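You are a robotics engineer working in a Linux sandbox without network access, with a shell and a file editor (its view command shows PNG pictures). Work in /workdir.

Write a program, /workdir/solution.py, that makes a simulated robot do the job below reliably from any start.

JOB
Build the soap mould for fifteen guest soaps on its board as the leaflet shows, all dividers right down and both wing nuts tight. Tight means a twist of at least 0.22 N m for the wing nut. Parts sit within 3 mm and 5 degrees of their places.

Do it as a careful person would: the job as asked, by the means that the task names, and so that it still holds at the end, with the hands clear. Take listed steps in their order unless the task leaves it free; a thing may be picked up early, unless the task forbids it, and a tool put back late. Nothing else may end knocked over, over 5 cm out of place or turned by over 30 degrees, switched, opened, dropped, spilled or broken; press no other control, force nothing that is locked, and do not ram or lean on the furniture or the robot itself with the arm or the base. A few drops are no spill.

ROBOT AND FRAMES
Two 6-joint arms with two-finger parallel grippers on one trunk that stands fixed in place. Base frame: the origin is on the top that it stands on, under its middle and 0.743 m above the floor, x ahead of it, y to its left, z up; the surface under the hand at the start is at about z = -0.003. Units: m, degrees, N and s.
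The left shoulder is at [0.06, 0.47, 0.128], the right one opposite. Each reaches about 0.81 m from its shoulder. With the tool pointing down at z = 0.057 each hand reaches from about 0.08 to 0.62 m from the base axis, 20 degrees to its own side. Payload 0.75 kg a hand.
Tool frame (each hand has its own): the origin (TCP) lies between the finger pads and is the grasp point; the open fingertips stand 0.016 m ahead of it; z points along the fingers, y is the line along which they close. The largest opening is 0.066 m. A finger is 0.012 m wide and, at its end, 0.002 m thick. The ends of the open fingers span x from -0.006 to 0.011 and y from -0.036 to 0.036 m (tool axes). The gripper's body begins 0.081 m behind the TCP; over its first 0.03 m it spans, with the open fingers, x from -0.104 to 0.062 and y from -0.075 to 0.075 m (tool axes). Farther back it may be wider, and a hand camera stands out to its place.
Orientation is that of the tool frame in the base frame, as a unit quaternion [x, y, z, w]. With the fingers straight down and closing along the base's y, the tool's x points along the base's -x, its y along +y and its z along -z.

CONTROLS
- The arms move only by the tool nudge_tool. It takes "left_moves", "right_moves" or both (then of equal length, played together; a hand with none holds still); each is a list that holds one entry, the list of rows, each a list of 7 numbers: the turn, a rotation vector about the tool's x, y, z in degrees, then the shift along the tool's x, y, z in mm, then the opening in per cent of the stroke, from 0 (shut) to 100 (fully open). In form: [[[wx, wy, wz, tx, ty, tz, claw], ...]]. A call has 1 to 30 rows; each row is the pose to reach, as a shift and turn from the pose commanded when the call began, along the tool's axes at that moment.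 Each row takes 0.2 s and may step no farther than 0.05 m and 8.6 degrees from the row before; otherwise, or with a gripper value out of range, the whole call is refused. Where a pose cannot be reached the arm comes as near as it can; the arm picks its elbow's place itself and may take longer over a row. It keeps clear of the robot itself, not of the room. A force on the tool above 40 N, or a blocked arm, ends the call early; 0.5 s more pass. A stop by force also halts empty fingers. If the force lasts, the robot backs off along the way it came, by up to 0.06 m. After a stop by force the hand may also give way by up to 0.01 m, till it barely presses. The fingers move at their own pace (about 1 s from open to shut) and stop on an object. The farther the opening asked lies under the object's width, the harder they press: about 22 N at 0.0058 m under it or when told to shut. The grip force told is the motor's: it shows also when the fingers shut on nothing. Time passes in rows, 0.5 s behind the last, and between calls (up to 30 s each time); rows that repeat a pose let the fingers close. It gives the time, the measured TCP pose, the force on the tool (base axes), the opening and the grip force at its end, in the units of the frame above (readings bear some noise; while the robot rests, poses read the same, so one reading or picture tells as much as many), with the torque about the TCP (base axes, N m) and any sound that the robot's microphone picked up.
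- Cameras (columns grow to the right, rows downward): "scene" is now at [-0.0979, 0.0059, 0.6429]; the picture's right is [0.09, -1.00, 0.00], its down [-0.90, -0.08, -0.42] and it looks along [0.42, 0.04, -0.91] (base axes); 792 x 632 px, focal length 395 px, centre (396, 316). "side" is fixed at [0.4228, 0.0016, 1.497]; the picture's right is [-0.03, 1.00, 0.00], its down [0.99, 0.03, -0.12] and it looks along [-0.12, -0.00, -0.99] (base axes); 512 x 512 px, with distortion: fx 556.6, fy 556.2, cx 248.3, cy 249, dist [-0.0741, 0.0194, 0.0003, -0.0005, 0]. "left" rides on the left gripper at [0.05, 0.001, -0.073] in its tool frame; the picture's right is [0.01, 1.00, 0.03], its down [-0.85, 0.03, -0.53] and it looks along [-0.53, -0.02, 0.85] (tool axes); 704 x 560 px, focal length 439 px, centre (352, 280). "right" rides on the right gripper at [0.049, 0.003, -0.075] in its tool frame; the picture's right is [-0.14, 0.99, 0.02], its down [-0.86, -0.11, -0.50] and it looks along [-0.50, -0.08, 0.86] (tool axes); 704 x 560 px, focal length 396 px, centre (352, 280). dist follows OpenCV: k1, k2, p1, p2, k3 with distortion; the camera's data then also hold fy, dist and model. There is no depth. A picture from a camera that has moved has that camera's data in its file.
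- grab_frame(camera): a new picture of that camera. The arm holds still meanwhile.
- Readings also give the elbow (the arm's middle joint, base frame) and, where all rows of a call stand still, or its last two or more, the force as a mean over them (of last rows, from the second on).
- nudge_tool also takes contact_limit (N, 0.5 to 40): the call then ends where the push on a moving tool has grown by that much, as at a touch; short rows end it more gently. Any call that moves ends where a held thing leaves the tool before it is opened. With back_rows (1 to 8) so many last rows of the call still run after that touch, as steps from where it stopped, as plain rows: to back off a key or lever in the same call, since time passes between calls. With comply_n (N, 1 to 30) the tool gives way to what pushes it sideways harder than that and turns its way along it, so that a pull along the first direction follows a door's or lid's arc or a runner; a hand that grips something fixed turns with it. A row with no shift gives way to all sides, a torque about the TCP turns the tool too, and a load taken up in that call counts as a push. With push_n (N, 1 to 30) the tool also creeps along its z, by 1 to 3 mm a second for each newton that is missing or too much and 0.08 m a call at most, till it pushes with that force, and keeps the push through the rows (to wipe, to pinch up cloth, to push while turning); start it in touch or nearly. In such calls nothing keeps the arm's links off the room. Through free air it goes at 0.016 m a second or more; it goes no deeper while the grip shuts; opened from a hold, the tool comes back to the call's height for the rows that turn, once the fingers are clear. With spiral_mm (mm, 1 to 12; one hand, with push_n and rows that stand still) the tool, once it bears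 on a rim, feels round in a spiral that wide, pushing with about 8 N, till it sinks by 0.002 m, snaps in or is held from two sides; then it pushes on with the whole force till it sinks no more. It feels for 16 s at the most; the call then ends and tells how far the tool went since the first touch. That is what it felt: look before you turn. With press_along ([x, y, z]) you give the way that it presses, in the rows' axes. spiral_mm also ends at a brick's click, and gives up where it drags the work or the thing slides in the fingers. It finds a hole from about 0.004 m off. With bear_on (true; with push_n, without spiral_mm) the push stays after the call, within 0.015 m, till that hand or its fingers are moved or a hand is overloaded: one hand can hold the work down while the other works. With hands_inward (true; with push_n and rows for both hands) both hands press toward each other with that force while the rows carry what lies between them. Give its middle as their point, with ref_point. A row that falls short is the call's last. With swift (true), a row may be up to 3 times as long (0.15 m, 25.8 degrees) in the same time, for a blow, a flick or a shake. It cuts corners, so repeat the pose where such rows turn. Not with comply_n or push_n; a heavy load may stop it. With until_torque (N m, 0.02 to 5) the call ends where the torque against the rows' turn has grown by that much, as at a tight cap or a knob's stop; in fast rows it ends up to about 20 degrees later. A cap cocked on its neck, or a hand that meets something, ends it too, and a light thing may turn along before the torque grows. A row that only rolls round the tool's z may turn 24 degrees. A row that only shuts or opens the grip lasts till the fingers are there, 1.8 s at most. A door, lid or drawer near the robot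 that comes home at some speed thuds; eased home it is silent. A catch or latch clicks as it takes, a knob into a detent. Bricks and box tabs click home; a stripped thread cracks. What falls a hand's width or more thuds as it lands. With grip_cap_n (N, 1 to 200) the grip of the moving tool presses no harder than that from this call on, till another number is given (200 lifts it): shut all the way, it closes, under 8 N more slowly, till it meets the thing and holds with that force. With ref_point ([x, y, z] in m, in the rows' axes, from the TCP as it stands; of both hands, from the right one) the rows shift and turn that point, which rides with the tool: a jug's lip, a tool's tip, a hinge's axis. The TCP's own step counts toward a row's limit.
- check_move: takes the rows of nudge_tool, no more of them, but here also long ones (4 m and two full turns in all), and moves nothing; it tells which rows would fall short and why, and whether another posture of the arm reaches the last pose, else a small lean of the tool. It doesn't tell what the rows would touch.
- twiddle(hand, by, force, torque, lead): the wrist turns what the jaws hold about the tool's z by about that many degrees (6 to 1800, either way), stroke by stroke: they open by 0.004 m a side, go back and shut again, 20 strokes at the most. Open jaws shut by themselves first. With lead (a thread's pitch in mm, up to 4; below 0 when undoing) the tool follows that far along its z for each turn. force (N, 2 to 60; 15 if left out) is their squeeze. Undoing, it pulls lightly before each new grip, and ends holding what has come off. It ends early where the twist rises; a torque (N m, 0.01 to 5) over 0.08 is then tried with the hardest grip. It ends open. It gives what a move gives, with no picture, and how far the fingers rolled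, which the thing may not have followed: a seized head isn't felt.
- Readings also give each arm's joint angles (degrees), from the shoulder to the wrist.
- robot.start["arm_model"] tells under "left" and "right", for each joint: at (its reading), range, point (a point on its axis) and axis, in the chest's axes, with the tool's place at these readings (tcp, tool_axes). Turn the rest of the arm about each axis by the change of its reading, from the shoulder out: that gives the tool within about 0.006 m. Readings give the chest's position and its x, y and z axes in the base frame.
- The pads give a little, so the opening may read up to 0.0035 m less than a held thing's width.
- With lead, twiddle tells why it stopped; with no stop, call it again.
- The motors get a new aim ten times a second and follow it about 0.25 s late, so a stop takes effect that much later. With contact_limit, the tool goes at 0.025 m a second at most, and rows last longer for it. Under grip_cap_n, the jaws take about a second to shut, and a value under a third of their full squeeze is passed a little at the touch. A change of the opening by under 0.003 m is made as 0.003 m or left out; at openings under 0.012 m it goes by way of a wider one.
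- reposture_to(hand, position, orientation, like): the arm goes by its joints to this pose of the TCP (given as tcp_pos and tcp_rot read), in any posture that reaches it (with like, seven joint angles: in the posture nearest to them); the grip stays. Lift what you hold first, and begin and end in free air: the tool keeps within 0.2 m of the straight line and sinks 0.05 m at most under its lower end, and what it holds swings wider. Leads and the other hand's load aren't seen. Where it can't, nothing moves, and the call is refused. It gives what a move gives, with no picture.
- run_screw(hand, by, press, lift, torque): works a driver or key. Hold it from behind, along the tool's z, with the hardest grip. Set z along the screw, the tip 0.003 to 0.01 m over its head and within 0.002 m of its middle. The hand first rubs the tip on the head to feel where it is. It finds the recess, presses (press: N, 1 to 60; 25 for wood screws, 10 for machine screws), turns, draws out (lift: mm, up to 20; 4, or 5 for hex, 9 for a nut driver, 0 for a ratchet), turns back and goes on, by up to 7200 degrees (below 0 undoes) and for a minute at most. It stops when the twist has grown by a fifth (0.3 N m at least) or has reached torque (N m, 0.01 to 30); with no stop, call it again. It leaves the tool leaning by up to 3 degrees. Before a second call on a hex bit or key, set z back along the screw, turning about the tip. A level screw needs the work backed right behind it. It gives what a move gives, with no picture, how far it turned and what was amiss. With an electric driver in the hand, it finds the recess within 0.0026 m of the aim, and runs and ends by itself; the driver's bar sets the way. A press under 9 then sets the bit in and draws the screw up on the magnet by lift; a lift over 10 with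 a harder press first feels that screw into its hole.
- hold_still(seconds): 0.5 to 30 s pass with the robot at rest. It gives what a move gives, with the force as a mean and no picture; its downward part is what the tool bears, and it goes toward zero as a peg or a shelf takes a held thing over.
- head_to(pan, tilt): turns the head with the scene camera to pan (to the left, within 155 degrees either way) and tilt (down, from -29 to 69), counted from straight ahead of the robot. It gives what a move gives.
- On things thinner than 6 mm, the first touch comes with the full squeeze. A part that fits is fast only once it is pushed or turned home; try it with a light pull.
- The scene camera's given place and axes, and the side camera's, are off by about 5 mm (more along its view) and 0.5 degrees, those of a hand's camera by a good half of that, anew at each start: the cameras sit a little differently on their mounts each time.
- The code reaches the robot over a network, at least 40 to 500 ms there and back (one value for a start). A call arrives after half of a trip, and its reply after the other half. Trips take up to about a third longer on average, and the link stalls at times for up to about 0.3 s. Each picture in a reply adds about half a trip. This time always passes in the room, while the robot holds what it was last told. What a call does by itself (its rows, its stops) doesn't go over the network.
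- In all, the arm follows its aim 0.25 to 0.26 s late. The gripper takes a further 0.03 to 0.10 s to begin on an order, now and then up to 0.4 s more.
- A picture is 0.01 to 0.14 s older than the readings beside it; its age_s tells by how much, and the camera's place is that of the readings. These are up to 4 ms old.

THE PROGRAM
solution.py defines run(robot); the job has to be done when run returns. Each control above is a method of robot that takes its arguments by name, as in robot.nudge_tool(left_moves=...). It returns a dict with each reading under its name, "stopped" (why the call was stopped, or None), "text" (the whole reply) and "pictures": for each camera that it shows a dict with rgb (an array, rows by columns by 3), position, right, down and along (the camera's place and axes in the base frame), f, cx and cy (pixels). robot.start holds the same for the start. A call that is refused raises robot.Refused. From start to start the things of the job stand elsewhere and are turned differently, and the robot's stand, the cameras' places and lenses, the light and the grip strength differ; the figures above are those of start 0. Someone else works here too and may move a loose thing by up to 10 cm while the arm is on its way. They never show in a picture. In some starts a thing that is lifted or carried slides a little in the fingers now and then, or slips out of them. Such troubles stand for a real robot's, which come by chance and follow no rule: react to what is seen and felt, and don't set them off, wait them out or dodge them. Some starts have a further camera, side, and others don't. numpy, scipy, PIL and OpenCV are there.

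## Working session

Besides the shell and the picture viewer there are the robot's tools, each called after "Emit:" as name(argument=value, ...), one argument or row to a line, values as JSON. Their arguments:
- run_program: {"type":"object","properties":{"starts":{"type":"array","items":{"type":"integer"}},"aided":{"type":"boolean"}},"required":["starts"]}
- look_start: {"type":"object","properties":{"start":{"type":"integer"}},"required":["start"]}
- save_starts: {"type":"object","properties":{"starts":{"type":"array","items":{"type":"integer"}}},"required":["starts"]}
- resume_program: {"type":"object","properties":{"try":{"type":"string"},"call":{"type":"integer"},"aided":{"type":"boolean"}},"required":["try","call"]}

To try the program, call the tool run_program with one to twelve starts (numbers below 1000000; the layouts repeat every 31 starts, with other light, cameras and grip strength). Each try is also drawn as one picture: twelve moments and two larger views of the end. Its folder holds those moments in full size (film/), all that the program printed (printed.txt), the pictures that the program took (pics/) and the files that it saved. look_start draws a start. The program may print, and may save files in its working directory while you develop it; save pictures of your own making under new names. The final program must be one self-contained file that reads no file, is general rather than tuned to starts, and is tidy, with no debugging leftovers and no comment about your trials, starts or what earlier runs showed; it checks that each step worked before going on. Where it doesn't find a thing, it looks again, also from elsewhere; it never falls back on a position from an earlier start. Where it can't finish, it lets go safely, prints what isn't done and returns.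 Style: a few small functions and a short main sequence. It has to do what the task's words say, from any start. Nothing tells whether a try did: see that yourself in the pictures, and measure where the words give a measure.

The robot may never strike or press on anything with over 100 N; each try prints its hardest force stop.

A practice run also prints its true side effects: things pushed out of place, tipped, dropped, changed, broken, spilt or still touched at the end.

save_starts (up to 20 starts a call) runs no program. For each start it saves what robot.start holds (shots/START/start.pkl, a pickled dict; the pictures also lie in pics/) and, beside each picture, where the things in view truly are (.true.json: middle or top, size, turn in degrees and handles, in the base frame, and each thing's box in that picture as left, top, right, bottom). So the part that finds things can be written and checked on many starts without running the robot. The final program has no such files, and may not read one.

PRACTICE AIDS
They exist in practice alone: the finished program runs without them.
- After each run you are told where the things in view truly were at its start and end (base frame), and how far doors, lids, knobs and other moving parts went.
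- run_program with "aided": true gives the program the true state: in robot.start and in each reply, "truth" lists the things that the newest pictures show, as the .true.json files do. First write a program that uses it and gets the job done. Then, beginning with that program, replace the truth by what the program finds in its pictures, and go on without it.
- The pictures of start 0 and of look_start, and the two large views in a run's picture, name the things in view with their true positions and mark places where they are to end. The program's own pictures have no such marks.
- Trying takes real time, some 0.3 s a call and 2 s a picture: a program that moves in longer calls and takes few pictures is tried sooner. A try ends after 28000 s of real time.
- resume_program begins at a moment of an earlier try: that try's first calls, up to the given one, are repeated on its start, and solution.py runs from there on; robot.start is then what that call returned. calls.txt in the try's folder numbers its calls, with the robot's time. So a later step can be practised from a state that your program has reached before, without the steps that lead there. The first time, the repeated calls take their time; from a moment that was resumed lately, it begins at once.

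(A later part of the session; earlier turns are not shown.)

```bash
cd /workdir && sed -n 1,620p solution.py
```

```text
"""Builds the soap mould: long walls, end walls, dividers, clamp bars, wing nuts.

Every thing has a model made of convex solids. The models' edges are fitted to the pictures, which
places the things and the hands' cameras far better than the arms' readings do.
"""
from collections import namedtuple
from contextlib import suppress
from copy import copy
from itertools import product

import cv2
import numpy as np
from numpy.linalg import inv, norm
from scipy.optimize import least_squares
from scipy.spatial import ConvexHull
from scipy.spatial.transform import Rotation

MM = 1e-3
DEG = np.pi / 180


class Trouble(Exception):
    """A step did not come out as it should."""


# ---------------------------------------------------------------- poses (4 x 4 matrices)

def rotation(vector):
    return cv2.Rodrigues(np.asarray(vector, float))[0]


def rotvec(R):
    return Rotation.from_matrix(R[..., :3, :3]).as_rotvec()


def unwound(turns):
    """Rotation vectors, each written so that it lies close to the one before, also beyond half a turn."""
    for before, now in zip(turns, turns[1:]):
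        now[:] = min(now, now - 2 * np.pi * unit(now), key=lambda same: norm(same - before))
    return turns


def pose(position=(0, 0, 0), R=np.eye(3)):
    T = np.eye(4)
    T[:3, :3], T[:3, 3] = R[:3, :3], position
    return T


def shift(x=0, y=0, z=0):
    """A shift by millimetres."""
    return pose(np.array([x, y, z]) * MM)


def turn(x=0, y=0, z=0):
    """A turn by a rotation vector in degrees."""
    return pose(R=rotation(np.array([x, y, z]) * DEG))


def heading(T):
    """The turn about the upright that points x the way of a pose's x."""
    return rotation((0, 0, np.arctan2(T[1, 0], T[0, 0])))


def motion(step):
    return pose(step[:3], rotation(step[3:]))


def apply(T, points):
    return points @ T[:3, :3].T + T[:3, 3]


def gap(A, B):
    """Shift and turn that lead from pose A to pose B, in the outer axes."""
    return np.r_[B[:3, 3] - A[:3, 3], rotvec(B[:3, :3] @ A[:3, :3].T)]


def blend(A, B, share):
    step = gap(A, B) * share
    return pose(A[:3, 3] + step[:3], rotation(step[3:]) @ A[:3, :3])


def spread(x, y, z, rx, ry, rz):
    """How far a pose may be off, from millimetres and degrees."""
    return np.array([x * MM, y * MM, z * MM, rx * DEG, ry * DEG, rz * DEG])


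def unit(vectors):
    return vectors / np.maximum(norm(vectors, axis=-1, keepdims=True), 1e-12)


# ---------------------------------------------------------------- models of the things

# Colours against the table's: log brightness, red over blue, green over both.
WOOD, PLANK, DARK_WOOD = (.15, .85, .07), (0, .95, .06), (-.25, 1.05, .08)
MAT, PLATE, HOLE = (.4, .32, -.12), (.4, .35, 0), (-1, .85, .07)
BLACK, STEEL, UNSEEN = (-1.6, .2, 0), (np.nan, np.nan, np.nan), (-9, 0, 0)
AMPLE = 30 * MM


def box(x0, x1, y0, y1, z0, z1):
    return np.array(list(product((x0, x1), (y0, y1), (z0, z1))), float)


def rod(x, y, radius, z0, z1, sides=10):
    angles = np.arange(sides) * 2 * np.pi / sides
    return np.array([(x + radius * np.cos(a), y + radius * np.sin(a), z) for a in angles for z in (z0, z1)])


def slab(outline, half):
    return np.array([(x, y, z) for x, z in outline for y in (-half, half)], float)


def lands(half, middles, width):
    """The stretches that are left between slots."""
    ends = [-half] + [m + s * width / 2 for m in middles for s in (-1, 1)] + [half]
    return list(zip(ends[::2], ends[1::2]))


def hull(corners):
    """The face planes and the edges of a convex solid."""
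    planes = ConvexHull(corners).equations
    planes = planes[np.unique(planes.round(5) + 0., axis=0, return_index=True)[1]]
    touch = (abs(corners @ planes[:, :3].T + planes[:, 3]) < 1e-7).astype(int)
    return planes, corners[np.argwhere(np.triu(touch @ touch.T >= 2, 1))]


class Shape:
    """Convex solids, given as (colour, corners in mm), with sample points on their edges."""

    def __init__(self, solids):
        self.colours = np.array([colour for colour, _ in solids], float)
        self.corners = [corners * MM for _, corners in solids]
        low, high = np.vstack(self.corners).min(0), np.vstack(self.corners).max(0)
        self.size, self.middle, self.radius = high - low, (high + low) / 2, norm(high - low) / 2
        self.planes, edges = zip(*map(hull, self.corners))
        samples = []
        for colour, own_edges in zip(self.colours, edges):
            for a, b in own_edges:
                count = int(2.5 * np.sqrt(max(0, norm(b - a) / MM - .8)))
                samples += [(a + (b - a) * k / (count + 1), unit(b - a), colour) for k in range(1, count + 1)]
        samples = np.swapaxes(samples, 0, 1)
        self.points, self.ways, self.paints = samples[:, ~self.seam(*samples)]
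        self.feelers = np.vstack([self.points, [corners.mean(0) for corners in self.corners]])

    def seam(self, points, ways, paints):
        """Which edge points lie where solids of one colour join without showing an edge."""
        first, angles = unit(np.cross(ways, [.31, .57, .76])), np.arange(32) * np.pi / 16
        ring = points + .01 * MM * np.array([np.cos(a) * first + np.sin(a) * np.cross(ways, first) for a in angles])
        inside = np.any([((ring @ planes[:, :3].T + planes[:, 3]).max(2) < 0) & (paints == colour).all(1)
                         for planes, colour in zip(self.planes, self.colours)], axis=0)
        return np.isin(inside.sum(0), (16, 32))

    def distance(self, points):
        """How near the nearest of the points comes, up to AMPLE; below zero if it lies inside."""
        points = points[(abs(points - self.middle) - self.size / 2).max(1) < AMPLE]
        if not len(points):
            return AMPLE
        return min(AMPLE, *((points @ p[:, :3].T + p[:, 3]).max(1).min() for p in self.planes))


class Body:
    """A shape at a pose."""

    def __init__(self, shape, T):
        self.shape, self.T, self.tries = shape, T, 0
        self.astray = False  # found in a search, and not yet seen from close by

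    @property
    def middle(self):
        return apply(self.T, self.shape.middle)

    @property
    def points(self):
        return apply(self.T, self.shape.points)


def clearance(bodies, others):
    """The least distance between two lists of bodies, up to AMPLE."""
    least, middles = AMPLE, np.array([other.middle for other in others]).reshape(-1, 3)
    for body in bodies:
        for other, apart in zip(others, norm(middles - body.middle, axis=1)):
            if apart < body.shape.radius + other.shape.radius + least:
                T = inv(other.T) @ body.T
                least = min(least, other.shape.distance(apply(T, body.shape.feelers)),
                            body.shape.distance(apply(inv(T), other.shape.feelers)))
    return least


def entry(planes, eye, rays):
    """Where rays from one eye enter a convex solid; infinite if they miss. Also the face."""
    slope = rays @ planes[:, :3].T
    slope[slope == 0] = 1e-12
    reach = -(planes[:, :3] @ eye + planes[:, 3]) / slope
    near = np.where(slope < 0, reach, -np.inf)
    depth = near.max(1)
    hit = (depth > 0) & (depth < np.where(slope > 0, reach, np.inf).min(1))
    return np.where(hit, depth, np.inf), near.argmax(1)


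def trace(view, bodies, pixels):
    """What the model shows at these pixels: depth, colour and the surface's normal."""
    rays = view.rays(pixels)
    depth, colour = np.full(len(rays), 9.), np.zeros((len(rays), 3))
    normal = np.tile([0., 0, 1], (len(rays), 1))
    for body in bodies:
        eye, R = apply(inv(body.T), view.T[:3, 3]), body.T[:3, :3]
        for corners, planes, paint in zip(body.shape.corners, body.shape.planes, body.shape.colours):
            spots, far = view.project(apply(body.T, corners))
            if far.max() < 0:
                continue
            low, high = (spots.min(0), spots.max(0)) if far.min() > MM else (-np.inf, np.inf)
            some = np.flatnonzero(((pixels >= low) & (pixels <= high)).all(1))
            reach, face = entry(planes, eye, rays[some] @ R)
            first = reach < depth[some]
            some = some[first]
            depth[some], colour[some], normal[some] = reach[first], paint, planes[face[first], :3] @ R.T
    return depth, colour, normal


CROSSINGS, LANES, STUDS, STUD_TOP, BOARD_HEIGHT = (-64.5, -21.5, 21.5, 64.5), (-19.5, 19.5), (-127, 127), 73, 17
BOARD = Shape([(PLANK, box(-154.3, 154.3, -87.3, 87.3, -16.2, -.5)), (MAT, box(-106, 106, -57, 57, -.02, 0))]
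              + [(STEEL, rod(x, y, 3, 0, 21)) for x in (-70, 70) for y in (-67, 67)]
              + [(STEEL, rod(x, 0, 3, 0, STUD_TOP)) for x in STUDS]
              + [(UNSEEN, box(s * 154, s * 178, -13, 13, -17, -2)) for s in (-1, 1)])
LONG_WALL = Shape([(WOOD, box(-142, 142, -9, 4, 0, 45))]
                  + [(WOOD, box(a, b, 4, 9, 0, 45)) for a, b in lands(142, (-112, 112), 13)]
                  + [(HOLE, rod(x, -1, 3.5, 45, 45.02, 14)) for x in (-70, 70)])
END_WALL = Shape([(WOOD, box(-61.5, 61.5, -6, 6, 0, 45))]
                 + [(HOLE, box(x - 2, x + 2, 2, 6.02, -.02, 45.02)) for x in LANES])
LONG_DIVIDER = Shape([(PLATE, box(-109.5, 109.5, -1.5, 1.5, 0, 25.5))]
                     + [(PLATE, box(a, b, -1.5, 1.5, 25.5, 52)) for a, b in lands(109.5, CROSSINGS, 4)])
SHORT_DIVIDER = Shape([(PLATE, box(-56.5, 56.5, -1.5, 1.5, 26.5, 52))]
                      + [(PLATE, box(a, b, -1.5, 1.5, 0, 26.5)) for a, b in lands(56.5, LANES, 4)])
BAR = Shape([(DARK_WOOD, box(-86, 86, -12, 12, 9, 21)), (HOLE, rod(0, 0, 3.8, 21, 21.02, 14))]
            + [(DARK_WOOD, box(s * 77, s * 86, -12, 12, 0, 9)) for s in (-1, 1)])
WING = [(6, 1), (14, 6.6), (18, 13), (17.3, 19), (14.2, 20.7), (9.5, 19.4), (6, 10.5)]
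NUT = Shape([(STEEL, rod(0, 0, 6.5, 0, 10.3, 14)), (BLACK, rod(0, 0, 3.1, -.02, 10.32, 12))]
            + [(STEEL, slab(np.multiply(WING, (s, 1)), 1.2)) for s in (-1, 1)])
WALLS, DIVIDERS = (LONG_WALL, END_WALL), (LONG_DIVIDER, SHORT_DIVIDER)
RACK_BLOCK, RACK_FLOOR = (PLANK, box(-50, 50, -109, 109, 0, 18)), 4
RACK_SLOTS = list(zip([LONG_DIVIDER] * 2 + [SHORT_DIVIDER] * 4, range(90, -91, -36)))
RACK = Shape([RACK_BLOCK])
FULL_RACK = Shape([(STEEL, RACK_BLOCK[1])] + [(PLATE, box(-.5, .5, -.5, .5, 0, 1) * shape.size / MM + [0, y, RACK_FLOOR])
                                              for shape, y in RACK_SLOTS])
LEAFLET = Shape([(PLATE, np.r_[box(-210, 210, 0, 1, 1, 1), box(-210, 210, 191, 192, 264, 264)][::2])])
JAR = Shape([(STEEL, rod(0, 0, 37, 0, 82, 12)), (WOOD, rod(0, 0, 28, 92, 113, 12))])
FOOT_PLATE = Shape([(UNSEEN, box(-200, 108, -112, 112, 0, 7))])
PEDESTAL = Shape([(UNSEEN, rod(0, 0, 75, 0, 85)), (UNSEEN, rod(0, 0, 58, 85, 150))])
MAST = Shape([(UNSEEN, rod(0, 0, 55, 0, 40)), (UNSEEN, np.r_[rod(0, 0, 35, 0, 0), rod(-60, 0, 35, 400, 400)][::2])])
FINGER = Shape([(BLACK, np.r_[box(-1.2, 8.9, 0, 1.6, 17.2, 17.2), box(-19.6, 19, 5, 24.3, -34, -34)][::2]),
                (UNSEEN, np.r_[box(-19.6, 19, 4, 20, -33, -33)[::2], box(-28, 28, 0, 23, -58, -80)])])
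HAND = Shape([(UNSEEN, box(-24, 22, -75, 75, -106, -80)), (UNSEEN, box(22, 62, -13, 13, -100, -80)),
              (UNSEEN, box(-106, 20, -24, 24, -150, -97)), (UNSEEN, rod(0, 0, 44, -228, -135, 8))])
LINK = Shape([(UNSEEN, rod(0, 0, 38, 0, 300, 6))])


# ---------------------------------------------------------------- fitting models to pictures

def sample(image, pixels):
    """The picture's values at an array of pixel positions."""
    flat = pixels.reshape(-1, 2).astype(np.float32)
    padded = np.resize(flat, (len(flat) // 1000 + 1, 1000, 2))
    values = cv2.remap(image, padded, None, cv2.INTER_LINEAR, borderMode=cv2.BORDER_REPLICATE)
    return values.reshape(-1, *image.shape[2:])[:len(flat)].reshape(pixels.shape[:-1] + image.shape[2:])


def tones(rgb):
    """Log brightness, red over blue, green over both."""
    return np.log(rgb + 8.) @ np.float32([[1 / 3, 1, -.5], [1 / 3, 0, 1], [1 / 3, -1, -.5]])


def camera_pose(picture):
    axes = np.c_[picture['right'], picture['down'], picture['along']]
    return pose(picture['position'], Rotation.from_matrix(axes).as_matrix())


class View:
    """A picture with the pose of its camera."""

    def __init__(self, picture, T):
        self.T, self.f = T, picture['f']
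        self.centre = np.array([picture['cx'], picture['cy']]) - .5
        self.rgb = cv2.GaussianBlur(np.asarray(picture['rgb'], np.float32), (0, 0), .7)

    def project(self, points):
        local = (points - self.T[:3, 3]) @ self.T[:3, :3]
        return local[..., :2] / np.maximum(local[..., 2:], MM) * self.f + self.centre, local[..., 2]

    def pixel(self, point):
        """The width of a pixel at this point."""
        return max(.05, self.project(point)[1]) / self.f

    def rays(self, pixels):
        return np.c_[(pixels - self.centre) / self.f, np.ones(len(pixels))] @ self.T[:3, :3].T

    def shows(self, pixels):
        return ((pixels > 3) & (pixels < 2 * self.centre - 3)).all(-1)


class Edges:
    """The points of the bodies' edges that a view should show, with the contrast to expect."""

    def __init__(self, view, bodies, others):
        owner = np.concatenate([np.full(len(b.shape.points), k) for k, b in enumerate(bodies)])
        points = np.vstack([apply(b.T, b.shape.points) for b in bodies])
        ways = np.vstack([b.shape.ways @ b.T[:3, :3].T for b in bodies])
        pixels, far = view.project(points)
        along = view.project(points + ways * 1e-5)[0] - pixels
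        seen = view.shows(pixels) & (far > .02) & (norm(along, axis=1) * far / view.f > .25e-5)
        owner, points, pixels, far, along = (a[seen] for a in (owner, points, pixels, far, unit(along)))
        across = along @ [[0, 1], [-1, 0]]
        probes = pixels + np.array([-2.2, -.03, .03, 2.2])[:, None, None] * across
        depth, colour, normal = (a.reshape(4, len(points), *a.shape[1:])
                                 for a in trace(view, [*bodies, *others], probes.reshape(-1, 2)))
        colour[..., 0] -= .38 * (1 - np.clip(normal[..., 2], 0, 1))
        alike = (abs(np.diff(np.nan_to_num(colour[..., 1], nan=5), axis=0)) < .01) \
            & ((normal[1:] * normal[:-1]).sum(2) > .75) & ~(abs(np.diff(colour[..., 0], axis=0)) > .3)
        keep = (abs(depth[1:3].min(0) - far) < .6 * MM) & ~(colour[..., 0] < -5).any(0) \
            & (~alike[1] | (abs(depth[1] - depth[2]) > 5 * MM))
        self.view = view
        self.owner, self.points, self.pixels, self.far = owner[keep], points[keep], pixels[keep], far[keep]
        self.across, self.along, self.contrast = across[keep], along[keep], (colour[2] - colour[1])[keep]
        self.plain = (abs(np.nan_to_num(self.contrast, nan=1)) > [.35, .25, .1]).any(1)
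        self.worth = np.where(alike[0] & alike[2], 1, .2)[keep] * np.where(self.plain, 1, .3)

    def search(self, reach):
        """Finds the picture's edges of fitting contrast within reach pixels of each point."""
        steps = np.arange(-reach - 1.5, reach + 1.6, .5)
        line = self.pixels[:, None] + steps[:, None] * self.across[:, None]
< truncated lines 330-337 >
... * np.sign(want[..., 1]) > .6)  # deep shadow has no hue
        before, here, after = slope[:, :-2], slope[:, 1:-1], slope[:, 2:]
        size = norm(change * [1, .7, 1], axis=2) ** 2
        self.strength = size / (size + .1 ** 2) * (right & (here > before) & (here >= after))
        self.offset = steps[2:-2] + .25 * np.clip((before - after) / np.minimum(before - 2 * here + after, -1e-6), -1, 1)

    def match(self, moved, width):
        """The edge nearest to each moved point, and how far it is believed."""
        belief = self.strength / (1 + ((self.offset - moved[:, None]) / width) ** 2) ** 2
        rows, best = np.arange(len(belief)), belief.argmax(1)
        return self.offset[rows, best], belief[rows, best]

    def slopes(self, bodies, groups):
        """How many pixels each point moves across its edge when a group moves by its spread."""
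        view = self.view
        lean = -((self.pixels - view.centre) * self.across).sum(1) / view.f
        push = np.c_[self.across, lean] @ view.T[:3, :3].T * (view.f / self.far)[:, None]
        columns = []
        for group in groups:
            sign = np.array([b in group.members for b in bodies], float)[self.owner] - (view in group.members)
            R, lever = group.T[:3, :3], self.points - group.T[:3, 3]
            columns.append(np.c_[push @ R, np.cross(lever, push) @ R] * sign[:, None] * group.spread)
        return np.hstack(columns)


class Group:
    """Bodies and views that a fit may move as one, about the frame T."""

    def __init__(self, members, T, spread):
        self.members, self.T, self.spread = members, T, spread

    def move(self, step):
        change = self.T @ motion(step * self.spread) @ inv(self.T)
        for member in (self, *self.members):
            member.T = change @ member.T


def fit(views, bodies, groups, others=(), reaches=(8, 3)):
    """Moves the groups until the bodies' edges lie on the pictures' edges; others only hide things.

    Gives for each body the share of its plain edge points that found an edge, and their number.
    """
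    total = np.zeros(6 * len(groups))
    for reach in reaches:
        sets = [Edges(view, bodies, others) for view in views]
        slopes = [edges.slopes(bodies, groups) for edges in sets]
        J, worth = np.vstack(slopes), np.concatenate([edges.worth for edges in sets])
        for edges in sets:
            edges.search(reach)
        step = np.zeros_like(total)
        for width in np.geomspace(reach, max(.7, reach / 8), 10):
            found, belief = np.hstack([edges.match(s @ step, width) for edges, s in zip(sets, slopes)])
            weighted = J.T * (belief * worth / max(.7, width / 2) ** 2)
            step = np.linalg.solve(weighted @ J + np.eye(len(step)), weighted @ found - total)
        total += step
        for group, part in zip(groups, step.reshape(-1, 6)):
            group.move(part)
    belief = np.concatenate([edges.match(s @ step, 1.5)[1] for edges, s in zip(sets, slopes)])
    owner = np.concatenate([edges.owner for edges in sets])
    count = np.bincount(owner, worth, len(bodies))
    return np.bincount(owner, worth * (belief > .2), len(bodies)) / np.maximum(count, 1), count


# ---------------------------------------------------------------- finding things

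def outline(view, bodies):
    """The pixels that these bodies cover."""
    mask = np.zeros(view.rgb.shape[:2], np.uint8)
    for body in bodies:
        for corners in body.shape.corners:
            spots, far = view.project(apply(body.T, corners))
            if far.min() > 2 * MM:
                cv2.fillConvexPoly(mask, cv2.convexHull(spots.round().astype(np.int32)), 1)
    return mask > 0


def spots_of(poses, points):
    """The points under each of many poses."""
    return np.einsum('kij,nj->kni', poses[:, :3, :3], points, optimize=True) + poses[:, None, :3, 3]


def scatter(x, y, step, angle, angle_step):
    """Level poses in even steps, shifted by up to x and y millimetres and turned by up to angle degrees."""
    shifts = np.array([shift(*offset) for offset in product(np.arange(-x, x + .1, step), np.arange(-y, y + .1, step))])
    return (shifts[:, None] @ [turn(z=yaw) for yaw in np.arange(-angle, angle + .1, angle_step)]).reshape(-1, 4, 4)


def grown(mask, pixels):
    return cv2.dilate(mask.astype(np.uint8), cv2.getStructuringElement(cv2.MORPH_ELLIPSE, (2 * pixels + 1,) * 2)) > 0


def table_top(bare):
    """The convex area that the larger patches of bare table span."""
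    _, labels, facts, _ = cv2.connectedComponentsWithStats((~grown(~bare, 2)).astype(np.uint8))
    large = (labels > 0) & (facts[labels, 4] >= facts[1:, 4].max(initial=0) / 20)
    top = np.zeros(bare.shape, np.uint8)
    if large.any():
        cv2.fillConvexPoly(top, cv2.convexHull(cv2.findNonZero(large.astype(np.uint8))), 1)
    return top > 0


def specks(mask, size):
    """The patches of a mask that are about as long as size, in pixels."""
    _, labels, facts, _ = cv2.connectedComponentsWithStats(grown(mask, max(1, round(size / 25))).astype(np.uint8))
    length = facts[:, 2:4].max(1)
    return (labels > 0) & ((length > size / 3) & (length < 1.7 * size) & (facts[:, 4] > size ** 2 / 14))[labels]


def unlike(shape, poses, count):
    """Of ranked poses, the first few that differ from each other, and as many again at other places."""
    ends = spots_of(poses, shape.middle + np.outer([-.5, .5], shape.size * [1, 0, 0]))
    scale, chosen = np.clip(shape.size / 10, 4 * MM, 15 * MM), []
    differing, elsewhere = np.ones((2, len(poses)), bool)
    for left in [differing] * count + [elsewhere] * count:
        for k in np.flatnonzero(left)[:1]:
            chosen.append(k)
            for order in [ends[k]] if shape is NUT else [ends[k], ends[k, ::-1]]:
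                differing &= norm((ends - order) @ poses[k, :3, :3] / scale, axis=2).max(1) > 1
            elsewhere &= norm((ends - ends[k]).mean(1), axis=1) > .04
    return chosen


def screens(shape, things):
    """The things that may hide some of a shape in a fit. A nut has to show whole, as a sliver of it fits to anything."""
    return [] if shape is NUT else things


class Clues:
    """Where a picture shows wood, something pale or anything but the table, and where it has edges."""

    def __init__(self, view, known):
        self.view, self.known = view, known
        tone = tones(view.rgb)
        lit = tone[..., 0] > np.percentile(tone[..., 0], 90) - 1.1
        table = np.median(tone[lit & (tone[..., 1] <= np.percentile(tone[lit, 1], 20))], axis=0)
        light, warm, _ = np.moveaxis(tone - table, -1, 0)
        black = (light < -.75) & (warm < .6)
        kinds = [warm > .5, (warm > .13) & (warm < .7), (warm > .13) | (light > .35)]
        bare = ~kinds[2] & ~black
        self.top = ~grown(~table_top(bare & lit), 3)
        covered = outline(view, known)
        hidden = black | (covered & ~kinds[0]) | outline(view, [body for body in known if body.shape.colours[0, 1] > .5])
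        self.kinds = np.float32([np.where(hidden, .5, kind) for kind in kinds])
        dx, dy = (cv2.Sobel(tone, -1, *order, scale=.25) for order in ((1, 0), (0, 1)))
        steps = [((dy * np.cos(a) - dx * np.sin(a)) ** 2).sum(2) for a in np.arange(8) * np.pi / 8]
        whole = (dx ** 2 + dy ** 2).sum(2)
        self.edges = np.float32([(step / (whole + .07 ** 2)) ** 3 for step in steps])
        self.odd, self.sharp = (mask & ~grown(covered, 3) for mask in (~bare, whole > .2 ** 2))

    def likely(self, shape, across):
        """Where the middle of a shape may show that is so many pixels across."""
        if shape is JAR:
            return self.odd
        if shape is not NUT:
            return (self.kinds[2] > .6) & self.top
        seeds = self.sharp if across > 45 else specks(self.odd, across)
        return grown(seeds, round(across / 7)) & self.top

    def rate(self, maps, shape, poses, count):
        """How well colours and edges bear out each pose, judged by so many of the shape's points."""
        usable = np.flatnonzero(~(shape.paints[:, 0] < -5))
        some = np.random.default_rng(0).permutation(usable)[:count]
        kind = np.select([shape.paints[some, 1] > .5, shape.paints[some, 2] < 0], [0, 1], 2)
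        pixels = self.view.project(spots_of(poses, shape.points[some]))[0]
        along = self.view.project(spots_of(poses, shape.points[some] + MM * shape.ways[some]))[0] - pixels
        slant = np.round(np.arctan2(along[..., 1], along[..., 0]) * 8 / np.pi).astype(int) % 8
        shown = self.view.shows(pixels)
        u, v = np.moveaxis(np.where(shown[..., None], pixels + .5, 0).astype(int), -1, 0)
        return np.where(shown, maps[kind, v, u] * (1 + maps[3 + slant, v, u]), .5).mean(1)

    def guesses(self, shape, rest, near, radius):
        """Poses of a shape that lies like rest, turned any way, within radius of near; the likeliest first."""
        pixel = self.view.pixel(near)
        step = max(1.5 * pixel, shape.radius / 40, MM)
        grid = np.mgrid[-radius:radius:step, -radius:radius:step].reshape(2, -1).T
        grid = grid[(norm(grid, axis=1) < radius) & (grid[:, 0] + near[0] > -.07)] + near[:2]
        grid = np.c_[grid, np.full(len(grid), apply(rest, shape.middle)[2])]
        spots = self.view.project(grid)[0]
        grid = grid[self.view.shows(spots) & (sample(np.float32(self.likely(shape, 2 * shape.radius / pixel)), spots) > .5)]
        grid = grid[trace(self.view, self.known, self.view.project(grid)[0])[0] > self.view.project(grid)[1]]
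        turns = about(2, np.linspace(0, 2 * np.pi, 2 * int(2 * shape.radius / step), endpoint=False)) @ rest[:3, :3]
        poses = np.tile(np.eye(4, dtype=np.float32), (len(grid), len(turns), 1, 1))
        poses[..., :3, :3], poses[..., :3, 3] = turns, grid[:, None] - turns @ shape.middle
        return self.rank(shape, poses.reshape(-1, 4, 4), step / pixel)

    def rank(self, shape, poses, blur):
        """The likeliest of poses that lie about blur pixels apart, and their scores."""
        slack = cv2.getStructuringElement(cv2.MORPH_ELLIPSE, (2 * round(.6 * blur) + 1,) * 2)
        maps = np.array([cv2.GaussianBlur(cv2.dilate(m, slack), (0, 0), .5 * blur) for m in (*self.kinds, *self.edges)])
        for count, kept in ((8, 50000), (40, 5000), (300, 5000)):
            batches = np.array_split(poses, len(poses) // 20000 + 1)
            scores = np.concatenate([self.rate(maps, shape, batch, count) for batch in batches])
            poses = poses[np.argsort(-scores)[:kept]]
        return poses.astype(float), np.sort(scores)[::-1]

    def find(self, shape, rests, near, radius, tries=5):
        """The body of this shape that fits the picture best, and the share of its edges that were found."""
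        found, reach = [(0, 0, None)], max(4, round(4 * MM / self.view.pixel(near)))
        for rest in rests:
            poses, scores = self.guesses(shape, rest, near, radius)
            for k in unlike(shape, poses, tries):
                body = Body(shape, poses[k])
                if clearance([body], self.known) > -6 * MM:
                    group = Group([body], pose(body.middle), spread(3, 3, 2, 0, 0, .17 / shape.radius))
                    share, count = fit([self.view], [body], [group], screens(shape, self.known), (reach, 3, 2))
                    found.append((share[0] * scores[k] * (count[0] > 15), share[0], body))
        _, share, body = max(found, key=lambda entry: entry[0])
        return body, share


# ---------------------------------------------------------------- the arms

UPPER_ARM, FOREARM, HAND_LENGTH, ELBOW_SET = np.hypot(.3, .06), .3, .1998, np.arctan(.2)
LOWEST, HIGHEST = np.array([-165, -95, 26, -130, 10, -171]) * DEG, np.array([165, 66, 172, 130, 123, 171]) * DEG


def about(axis, angles):
    cross, angles = np.cross(np.eye(3), np.eye(3)[axis]), np.asarray(angles)[..., None, None]
    return np.eye(3) + np.sin(angles) * cross + (1 - np.cos(angles)) * (cross @ cross)


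def forward(shoulder, joints):
    """The tool's pose at these joint angles."""
    swing, lift, elbow, twist, bend, roll = np.moveaxis(joints, -1, 0)
    plane = about(2, swing)
    forearm = plane @ about(1, lift + elbow)
    T = np.zeros(swing.shape + (4, 4)) + np.eye(4)
    T[..., :3, :3] = forearm @ about(2, twist) @ about(1, bend) @ about(2, roll)
    T[..., :3, 3] = (shoulder + UPPER_ARM * (plane @ about(1, lift + ELBOW_SET))[..., 2]
                     + FOREARM * forearm[..., 2] + HAND_LENGTH * T[..., :3, 2])
    return T


def inverse(shoulder, T):
    """The joint angles for a pose; out of reach, the elbow comes out straight."""
    x, y, z = np.moveaxis(T[..., :3, 3] - HAND_LENGTH * T[..., :3, 2] - shoulder, -1, 0)
    fold = np.arccos(np.clip((x * x + y * y + z * z - UPPER_ARM ** 2 - FOREARM ** 2) / (2 * UPPER_ARM * FOREARM), -1, 1))
    swing, elbow = np.arctan2(y, x), fold + ELBOW_SET
    lift = (np.arctan2(np.hypot(x, y), z) - ELBOW_SET
            - np.arctan2(FOREARM * np.sin(fold), UPPER_ARM + FOREARM * np.cos(fold)))
    W = np.swapaxes(about(2, swing) @ about(1, lift + elbow), -1, -2) @ T[..., :3, :3]
    return np.stack([swing, lift, elbow, np.arctan2(W[..., 1, 2], W[..., 0, 2]),
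                     np.arccos(np.clip(W[..., 2, 2], -1, 1)), np.arctan2(W[..., 2, 1], -W[..., 2, 0])], -1)


def wrist_radius(joints):
    lift, elbow = joints[..., 1], joints[..., 2]
    return UPPER_ARM * np.sin(lift + ELBOW_SET) + FOREARM * np.sin(lift + elbow)


def strain(joints):
    """How awkward a posture is; infinite beyond the joints' ranges or with the wrist above the shoulder."""
    margin = np.minimum(joints - LOWEST, HIGHEST - joints) / (np.array([30, 10, 25, 70, 25, 20]) * DEG)
    margin = np.concatenate([margin, (wrist_radius(joints)[..., None] - .1) / .08], axis=-1)
    return np.where(margin.min(-1) > 0, (np.maximum(0, 1 - margin) ** 2).sum(-1), np.inf)


OPEN, EMPTY, MIRROR = 66, 1, np.diag([1., -1, 1, 1])
HOME = np.array([0, -20, 95, 0, 105, 0]) * DEG


def fingers(T, opening):
    return [Body(FINGER, T @ side @ shift(y=opening / 2)) for side in (np.eye(4), MIRROR)]


class Arm:
    """One arm. Its poses and joint angles are true ones: the readings plus what the cameras found amiss."""

    def __init__(self, cell, side):
        self.cell, self.side = cell, side
        self.told_shoulder = self.shoulder = np.array([.06, .47 if side == 'left' else -.47, .128])
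        self.usual_offsets = self.offsets = np.zeros(6)
        self.mount = inv(self.told_pose) @ camera_pose(cell.first[side])
        self.sent, self.sure = None, False  # the joint angles last commanded, and whether they are known exactly
        self.lead = np.zeros(6)  # what the command needs beyond the usual
        self.claw, self.load, self.grip = OPEN, None, None

    def read(self, name):
        return self.cell.reading[f'{self.side}_{name}']

    @property
    def told_pose(self):
        return pose(self.read('tcp_pos'), Rotation.from_quat(self.read('tcp_rot')).as_matrix())
```

```bash
cd /workdir && sed -n 620,1030p solution.py
```

```text
    @property
    def told_joints(self):
        return inverse(self.told_shoulder, self.told_pose)

    @property
    def joints(self):
        return self.told_joints + self.offsets

    @property
    def T(self):
        return forward(self.shoulder, self.joints)

    @property
    def opening(self):
        return self.read('opening') / MM

    @property
    def other(self):
        return next(arm for arm in self.cell.arms if arm is not self)

    def solve(self, T):
        return inverse(self.shoulder, T)

    def bodies(self, joints=None, opening=None):
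        """Two fingers, the hand and the forearm."""
        joints = self.joints if joints is None else joints
        T = forward(self.shoulder, joints)
        forearm = forward(self.shoulder, joints * [1, 1, 1, 0, 0, 0]) @ pose((0, 0, -FOREARM - HAND_LENGTH))
        return fingers(T, self.opening if opening is None else opening) + [Body(HAND, T), Body(LINK, forearm)]

    def room(self, joints):
        """How far the arm and its load would be from everything else."""
        moving = self.bodies(joints)
        if self.load:
            moving.append(Body(self.load.shape, forward(self.shoulder, joints) @ self.grip))
        return self.cell.room(moving, self.other.bodies(), self.load)

    def rows(self, commands, claw):
        """The argument that takes the tool through these commanded joint angles."""
        steps = inv(forward(self.told_shoulder, self.sent)) @ forward(self.told_shoulder, np.array(commands))
        moves = np.c_[unwound(rotvec(steps)) / DEG, steps[:, :3, 3] / MM, np.full(len(steps), min(claw / OPEN, 1) * 100)]
        return {f'{self.side}_moves': [moves.tolist()]}

    def cramp(self, joints):
        """The cost of coming this near to the mast or the shoulder: high if the robot barely allows it, infinite if not."""
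        T = forward(self.shoulder, joints)
        corners = apply(T, np.vstack([[0, 0, 0], *HAND.corners]))[:, :2]
        if norm(corners, axis=1).min() > .08 and norm(corners - self.shoulder[:2], axis=1).min() > .16:
            return 0
        above = np.r_[joints[0], HOME[1:5], joints[5]]
        path = [*np.linspace(self.sent, above, 8)[1:], *np.linspace(above, self.command(joints), 5)[1:]]
        nearer = self.solve(shift(*7 * unit(self.shoulder[:2] - T[:2, 3])) @ T)
        verdict = self.cell.robot.check_move(**self.rows([*path, self.command(nearer)], 52))['text']
        return 0 if "robot's body" not in verdict else 2 if f'row {len(path) + 1}:' in verdict else np.inf

    def send(self, commands, claw=None):
        """Plays commanded joint angles, putting in rows where a step is too long."""
        self.claw, rows = self.claw if claw is None else claw, []
        for before, after in zip([self.sent, *commands], commands):
            poses = forward(self.told_shoulder, np.linspace(before, after, 5))
            step = 4 * max(max(norm(g[:3]) / .04, norm(g[3:]) / (7.5 * DEG)) for g in map(gap, poses, poses[1:]))
            rows += list(np.linspace(before, after, int(step) + 2)[1:])
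        for first in range(0, len(rows), 30):
            self.cell.call('nudge_tool', **self.rows(rows[first:first + 30], self.claw))
            self.sent = rows[first:first + 30][-1]
            self.cell.check_hands()

    def command(self, joints, ways=0):
        """The command that brings joints here that move these ways; it is ahead by what gravity and friction take."""
        heights = forward(0, joints + 1e-4 * np.eye(7, 6))[:, 2] @ [0, 0, -.12, 1]
        lever = (heights[6] - heights[:6]) / 1e-4 * (1 + (1200 * self.load.shape.size.prod() if self.load else 0))
        gravity = [0, .16, -.16, 0, 0, 0] - lever * [0, 3.1, .7, 5.4, 3.1, 0]
        friction = [.15, .19, .42, .17, .2, .18] + abs(lever) * [0, 1.8, .1, 0, 0, 0]
        return joints - self.offsets + self.lead + (gravity + ways * friction) * DEG

    def drive(self, path, claw=None):
        """Goes through these joint angles."""
        commands = [self.sent]
        for start, end in zip([self.joints, *path], path):
            ways = np.sign((end - start).round(5))
            first = self.command(start, ways)
            commands += [first] * int(abs(first - commands[-1]).max() > .5 * DEG) + [self.command(end, ways)]
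        self.send(commands[1:] + commands[-1:] * 2, claw)

    def dither(self, goal, chosen=1):
        """Shakes the chosen joints less and less about their goal, so that friction lets them rest there."""
        self.send([self.command(goal + share * chosen * .2 * DEG, np.clip(share, -1, 1) * chosen)
                   for share in (3, -3, 2.2, -1.5, 1, -.7, .4, -.2, 0, 0)])
        self.lead = self.lead + .4 * np.clip(goal - self.joints, -.5 * DEG, .5 * DEG)

    def line(self, goal, step=.02, **options):
        """Takes the tool straight to a pose."""
        start = self.T
        count = int(norm(gap(start, goal) * [1, 1, 1, .15, .15, .15]) / step) + 1
        self.drive([self.solve(blend(start, goal, (k + 1) / count)) for k in range(count)], **options)

    def creep(self, goal):
        """Takes the tool to a pose, the last of the way in small steps, and no farther than to a firm touch."""
        start = self.T
        way = max(norm(gap(start, goal)[:3]) / MM, 6)
        self.line(blend(start, goal, 1 - 6 / way), .004)
        free = self.read('force')[2]
        for left in (4, 2, 0):
            self.line(blend(start, goal, 1 - left / way))
            if self.read('force')[2] > min(free + 10, 20):
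                self.drive([self.joints])
                break

    def backed(self, joints):
        """These joint angles with the hand drawn back along its fingers, if it can be."""
        choices = self.solve(forward(self.shoulder, joints) @ [shift(z=-90), shift(z=-60), shift(z=-30)])
        return next(iter(choices[np.isfinite(strain(choices))]), joints)

    def detours(self, start, goal):
        """Stations on ways to the goal: direct, in an arch, with the hand drawn back, or by way of the rest posture."""
        raised = np.array([0, -DEG, 0, 0, 0, 0])
        vias = [(start + a * raised, goal + b * raised) for a, b in ((0, 0), (8, 8), (0, 20), (20, 0), (20, 20), (35, 35))]
        vias += [(self.backed(start), goal), (start, self.backed(goal))]
        rest = [np.r_[joints[0], HOME[1:5], joints[5]] for joints in (start, goal)]
        ways = [np.array([start, first, *middle, last, goal]) for middle in ([], rest) for first, last in vias]
        return [stations for stations in ways if wrist_radius(stations).min() >= .06]

    def route(self, goal):
        """Joint angles on the first free way to the goal, or on the freest."""
        start, best = self.joints, (-np.inf, None)
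        for stations in self.detours(start, goal):
            counts = np.ceil(norm(np.diff(stations, axis=0) * [1, 1, 1, .5, .5, .4], axis=1) / (3.5 * DEG)).astype(int)
            path = np.vstack([np.linspace(a, b, count + 1)[1:] for a, b, count in zip(stations, stations[1:], counts)])
            widening = 2 * MM * np.arange(-1, len(path) - 1)
            wanted = np.minimum(self.room(start) + widening, self.room(goal) + widening[::-1]).clip(max=20 * MM)
            least = (wanted - 4 * MM).clip(max=4 * MM)
            freedom = np.min((list(map(self.room, path)) - least) / (wanted - least), initial=1)
            best = max(best, (freedom, path), key=lambda pair: pair[0])
            if freedom >= 1:
                break
        if best[0] <= 0:
            raise Trouble(f'the {self.side} arm has no free way')
        return best[1]

    def travel(self, goal, claw=None):
        path, self.lead = self.route(goal), np.zeros(6)
        self.drive(path if len(path) else [goal], claw)

    def park(self):
        """Goes to the rest posture; if the command is in doubt, it is set anew there."""
        self.offsets = self.usual_offsets
        if self.sent is not None and abs(self.joints - HOME).max() > 8 * DEG:
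            self.travel(HOME)
        if not self.sure:
            T, signs = forward(self.told_shoulder, HOME), [-1, 1, 1, -1, 1, -1] if self.side == 'left' else 1
            self.cell.call('reposture_to', hand=self.side, position=T[:3, 3].tolist(),
                           orientation=Rotation.from_matrix(T[:3, :3]).as_quat().tolist(),
                           like=np.insert(HOME * signs / DEG, 2, 0).tolist())
            self.sent, self.sure = HOME, True

    def set_claw(self, claw):
        self.send([self.sent] * 4, claw)

    def view(self):
        return View(self.cell.picture(self.side), self.T @ self.mount)

    def seen_at(self, view):
        """Takes over the pose that a fit has found for this hand's camera."""
        self.offsets = self.solve(view.T @ inv(self.mount)) - self.told_joints


class Cell:
    """The robot, and what it knows of the things on the table."""

    def __init__(self, robot):
        self.robot, self.reading, self.first = robot, robot.start, robot.start['pictures']
        self.arms = [Arm(self, side) for side in ('left', 'right')]
        self.table, self.board = 0, None
        self.mould, self.loose, self.fixtures = [], [], []
        self.letdowns = []  # parts that were not there on a close look
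        self.setbacks, self.chance = 0, np.random.default_rng(0)

    def call(self, control, **arguments):
        try:
            self.reading = getattr(self.robot, control)(**arguments)
        except self.robot.Refused as refusal:
            raise Trouble(f'a move was refused: {refusal}')
        for arm in self.arms:
            if arm.load and arm.opening > EMPTY:
                arm.load.T = arm.T @ arm.grip

    def check_hands(self):
        """Makes sure that the last move ran to its end and that nothing has slipped out of the fingers."""
        emptied = [arm for arm in self.arms if arm.load and arm.opening <= EMPTY]
        for arm in emptied:
            arm.load = None
        if self.reading['stopped'] or 'out of reach' in self.reading['text']:
            for arm in self.arms:
                arm.sent, arm.sure = arm.command(arm.joints), False
            raise Trouble(self.reading['stopped'] or 'a pose was out of reach')
        if emptied:
            raise Trouble('the part has slipped out of the fingers')

    def whim(self, count):
        """Chance costs, so that what has failed is tried again in another way."""
        return self.chance.random(count) * min(self.setbacks, 4) / 2

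    def nearest(self, point):
        return min(self.arms, key=lambda arm: norm(arm.shoulder - point))

    def picture(self, camera):
        return self.robot.grab_frame(camera=camera)['pictures'][camera]

    def overview(self, pan=0):
        self.call('head_to', pan=pan, tilt=64)
        picture = self.picture('scene')
        return View(picture, camera_pose(picture))

    def things(self, *apart):
        return [body for body in self.mould + self.loose + self.fixtures if body not in apart]

    def hands(self):
        return [body for arm in self.arms for body in arm.bodies()]

    def room(self, bodies, extra=(), apart=None):
        """How far these bodies are from the table and the things, apart from one."""
        return min(min(body.points[:, 2].min() for body in bodies) - self.table,
                   clearance(bodies, [*self.things(apart), *extra]))


# ---------------------------------------------------------------- looking

WORK_AREA, BACK_OF_TABLE = (np.array([.25, 0, 0]), .68), (np.array([.7, -.45, 0]), .3)  # middle and radius
STOCK = {LONG_WALL: 2, BAR: 2, END_WALL: 2, LONG_DIVIDER: 2, SHORT_DIVIDER: 4, JAR: 2, NUT: 2}


def viewpoints(arm, target, distances, elevations, rolls=(0, 180), aims=(17,)):
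    """Postures that show the target aim degrees off the tool's axis, each with its azimuth, elevation and distance."""
    choices = np.array(list(product(range(0, 360, 15), elevations, distances, rolls, aims)), float)
    azimuth, elevation, _, roll, aim = choices.T * DEG
    sight = about(2, azimuth) @ about(1, np.pi / 2 + elevation) @ about(2, roll)
    T = np.tile(np.eye(4), (len(choices), 1, 1))
    T[:, :3, :3] = sight @ about(1, aim)
    T[:, :3, 3] = target - sight[..., 2] * choices[:, 2:3] - T[:, :3, :3] @ arm.mount[:3, 3]
    joints = arm.solve(T)
    reached = np.isfinite(strain(joints)) & (norm((T[:, :3, 3] - arm.shoulder)[:, :2], axis=1) > .18)
    return joints[reached], choices[reached, :3].T


def find_fixtures(cell, view):
    """Finds the board, which gives the table's height, then the leaflet and the rack with its dividers."""
    poses, _ = Clues(view, []).guesses(BOARD, shift(z=BOARD_HEIGHT), WORK_AREA[0], .4)
    if not len(poses):
        return False
    board = Body(BOARD, poses[0] @ turn(z=0 if poses[0, 1, 0] > 0 else 180))
    if fit([view], [board], [Group([board], board.T, spread(5, 5, 8, 0, 0, 2))], (), (6, 3, 2))[0][0] < .6:
        return False
    cell.board, cell.mould, cell.table = board, [board], board.T[2, 3] - BOARD_HEIGHT * MM
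    upright = [pose((0, 0, cell.table))]
    cell.fixtures = [Body(MAST, upright[0])] + [Body(shape, pose([*arm.shoulder[:2], cell.table]))
                                                for shape in (FOOT_PLATE, PEDESTAL) for arm in cell.arms]
    behind = board.T @ shift(0, -230, -BOARD_HEIGHT) @ turn(z=180) @ scatter(300, 110, 5, 30, 1)
    cell.fixtures.append(Body(LEAFLET, Clues(view, cell.things()).rank(LEAFLET, behind, 2)[0][0]))
    rack, share = Clues(view, cell.things()).find(FULL_RACK, upright, *WORK_AREA, tries=12)
    if share < .45:
        return False
    cell.fixtures.append(Body(RACK, rack.T))
    cell.loose = [Body(shape, rack.T @ shift(0, y, RACK_FLOOR)) for shape, y in RACK_SLOTS]
    return True


def resting(cell, shape, roll):
    """The pose in which a part touches the table when it is rolled about its length."""
    return pose((0, 0, cell.table - apply(turn(x=roll), shape.points)[:, 2].min()), turn(x=roll))


def rests(cell, shape, fallen=False):
    """The ways in which a part stands on the table, or lies there once it has fallen."""
    rolls = (0, 90, 117) + (180,) * fallen if shape is NUT else (0,) + (90, 180, 270) * fallen
    if shape.size[1] < 5 * MM:
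        rolls = (0, 90) * fallen
    return [resting(cell, shape, roll) for roll in rolls]


def rest_of(cell, shape, T):
    return max(rests(cell, shape, fallen=True), key=lambda rest: rest[2, :3] @ T[2, :3])


def missing(cell, shape):
    return sum(body.shape is shape for body in cell.things()) < STOCK[shape]


def lost(cell, shape):
    """Where the part of this shape that was last missed had been, as a list of one body or none."""
    return [body for body in cell.letdowns if body.shape is shape and not body.astray][-1:]


def take_stock(cell, view, shape, ways, near, radius):
    """Adds the parts of a shape that a view shows resting in these ways, unless they are known or have proved false."""
    ghosts = [a for a in cell.letdowns if sum(norm(a.middle - b.middle) < .02 for b in cell.letdowns) > 1]
    while ways and missing(cell, shape):
        body, share = Clues(view, cell.things() + cell.hands() + ghosts).find(shape, ways, near, radius)
        if share < .75:
            break
        cell.loose.append(body)


def survey(cell):
    """Finds everything on the table with the head's camera."""
    for pan in (0, -15, 15, -30, 30):
        view = cell.overview(pan)
        if find_fixtures(cell, view):
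            break
    else:
        raise Trouble('the board or the rack is not to be seen')
    for shape in STOCK:
        take_stock(cell, view, shape, rests(cell, shape), *(BACK_OF_TABLE if shape is JAR else WORK_AREA))


def search(cell, shape):
    """Looks for parts that have gone astray: with the head, then with the hands, beginning where one was last missed."""
    ways, known = rests(cell, shape, fallen=True), len(cell.loose)
    ways += [shift(z=12) @ way for way in ways if shape is not NUT]  # partly on something else
    for pan in (0, 40, -40):
        if missing(cell, shape):
            for arm in cell.arms:
                arm.park()
            take_stock(cell, cell.overview(pan), shape, ways, *WORK_AREA)
    spots = np.array(list(product((.14, .27, .4), np.linspace(-.6, .6, 9), [cell.table])))
    for spot in spots[np.argsort(norm(spots - (lost(cell, shape) or cell.mould)[0].middle, axis=1))]:
        arm = cell.nearest(spot)
        postures, _ = viewpoints(arm, spot, (.3, .34), (70, 85))
        if missing(cell, shape) and len(postures):
            arm.other.park()
            take_stock(cell, go_and_see(arm, postures, strain(postures)), shape, ways, spot, .15)
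    for body in cell.loose[known:]:
        body.astray = True


def fit_mount(arm, views):
    """Finds how the camera sits on the hand from the outline of the fingers, which all its pictures share."""
    light = tones(np.max([view.rgb for view in views], axis=0))[..., 0]
    view, pair = copy(views[0]), fingers(np.eye(4), arm.opening)
    view.T = arm.mount
    dark = light < np.median(light[outline(view, pair)]) + .7
    group = Group([view], arm.mount, spread(2, 2, 3, .15, .15, .15))
    view.rgb = cv2.GaussianBlur(np.float32(np.where(dark[..., None], [30] * 3, [150] * 3)), (0, 0), 1)
    fit([view], pair, [group], (), (30, 16, 8))
    view.rgb = np.mean([view.rgb for view in views], axis=0)
    fit([view], pair, [group], (), (4, 2))
    arm.mount = view.T


def fit_offsets(arm, views, readings):
    """Finds the errors of the joints' readings and of the shoulder's place that explain where the camera was."""
    def misses(errors):
        cameras = forward(arm.told_shoulder + errors[6:], np.array(readings) + errors[:6]) @ arm.mount
        gaps = [gap(T, view.T) / spread(1, 1, 1.5, .15, .15, .15) for T, view in zip(cameras, views)]
        return np.r_[np.ravel(gaps), errors[:6] / (3 * DEG), errors[6:] / (10 * MM)]
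    errors = least_squares(misses, np.zeros(9), loss='soft_l1', f_scale=2).x
    arm.usual_offsets = arm.offsets = errors[:6]
    arm.shoulder = arm.told_shoulder + errors[6:]


def calibrate(arm):
    """Looks at the board from postures far apart to learn where the hand truly is."""
    board, views, readings = arm.cell.board, [], []
    arm.other.park()
    postures, _ = viewpoints(arm, board.T[:3, 3], (.26, .32, .38), (40, 55, 70, 85), (0, 90, 180, 270))
    x, _, z = forward(arm.shoulder, postures)[:, :3, 3].T
    postures = postures[(strain(postures) < .15) & (z > .16) & (x > .16) & (x < board.T[0, 3] + .08)]
    novelty = 1 / (1 + norm(postures - np.median(postures, axis=0), axis=1)) + 99
    for _ in range(14):
        joints = postures[novelty.argmax()]
        novelty = np.minimum(novelty, norm((postures - joints) * [1, 1, 1, .5, 1, .3], axis=1))
        if arm.room(joints) < AMPLE:
            continue
        arm.travel(joints)
        view = arm.view()
        for T in Clues(view, []).guesses(BOARD, board.T, board.T[:3, 3], .09)[0][:1]:
            view.T = board.T @ turn(z=0 if T[1, 0] > 0 else 180) @ inv(T) @ view.T
        group = Group([view], board.T, spread(10, 10, 20, 4, 4, 3))
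        share, count = fit([view], [board], [group], arm.bodies()[:2], (28, 18, 10, 5, 2))
        if share[0] > .7 and count[0] > 150:
            views.append(view)
            readings.append(arm.told_joints)
            fit_offsets(arm, views, readings)
        if len(views) == 7:
            break
    if len(views) < 3:
        raise Trouble(f'the {arm.side} camera does not make out the board')
    fit_mount(arm, views)
    fit_offsets(arm, views, readings)


def levelled(cell, T):
    """A nut's pose without its lean: a lying one may rest on a wing, but the fingers have to close level."""
    rest = rest_of(cell, NUT, T)
    R, pads = T[:3, :3] @ rest[:3, :3].T, shift(z=12)
    return pose((T @ pads)[:3, 3], about(2, np.arctan2(R[1, 0] - R[0, 1], R[0, 0] + R[1, 1])) @ rest[:3, :3]) @ inv(pads)


def best_fit(arm, view, part, poses, least=.6):
    """Fits a loose part to a close view, starting from each of these poses. Tells whether it is there.

    Of two good fits, the one that explains more edges wins: a wall's grooves tell which way round it is.
    """
    reach, outcomes, nut = max(4, round(3 * MM / view.pixel(part.middle))), [], part.shape is NUT
    freedom = spread(0, 0, 0, .5, 0, 4) if nut else spread(2, 2, 2, 6, 2, 2) * part.astray
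    others = screens(part.shape, arm.cell.things(part)) + arm.bodies()[:2]
    for trial in (Body(part.shape, T) for T in poses):
        groups = [Group([trial], pose(trial.middle), spread(3, 3, 2, .3, .3, 4 if nut else 1.5)),
                  Group([trial], trial.T, freedom)]
        (share,), (count,) = fit([view], [trial], groups, others, (reach, 4, 2))
        share -= 2 * norm(trial.middle - part.middle) + .1 * (nut and trial.T[2, 2] < -.9)  # it seldom stands on its wings
```

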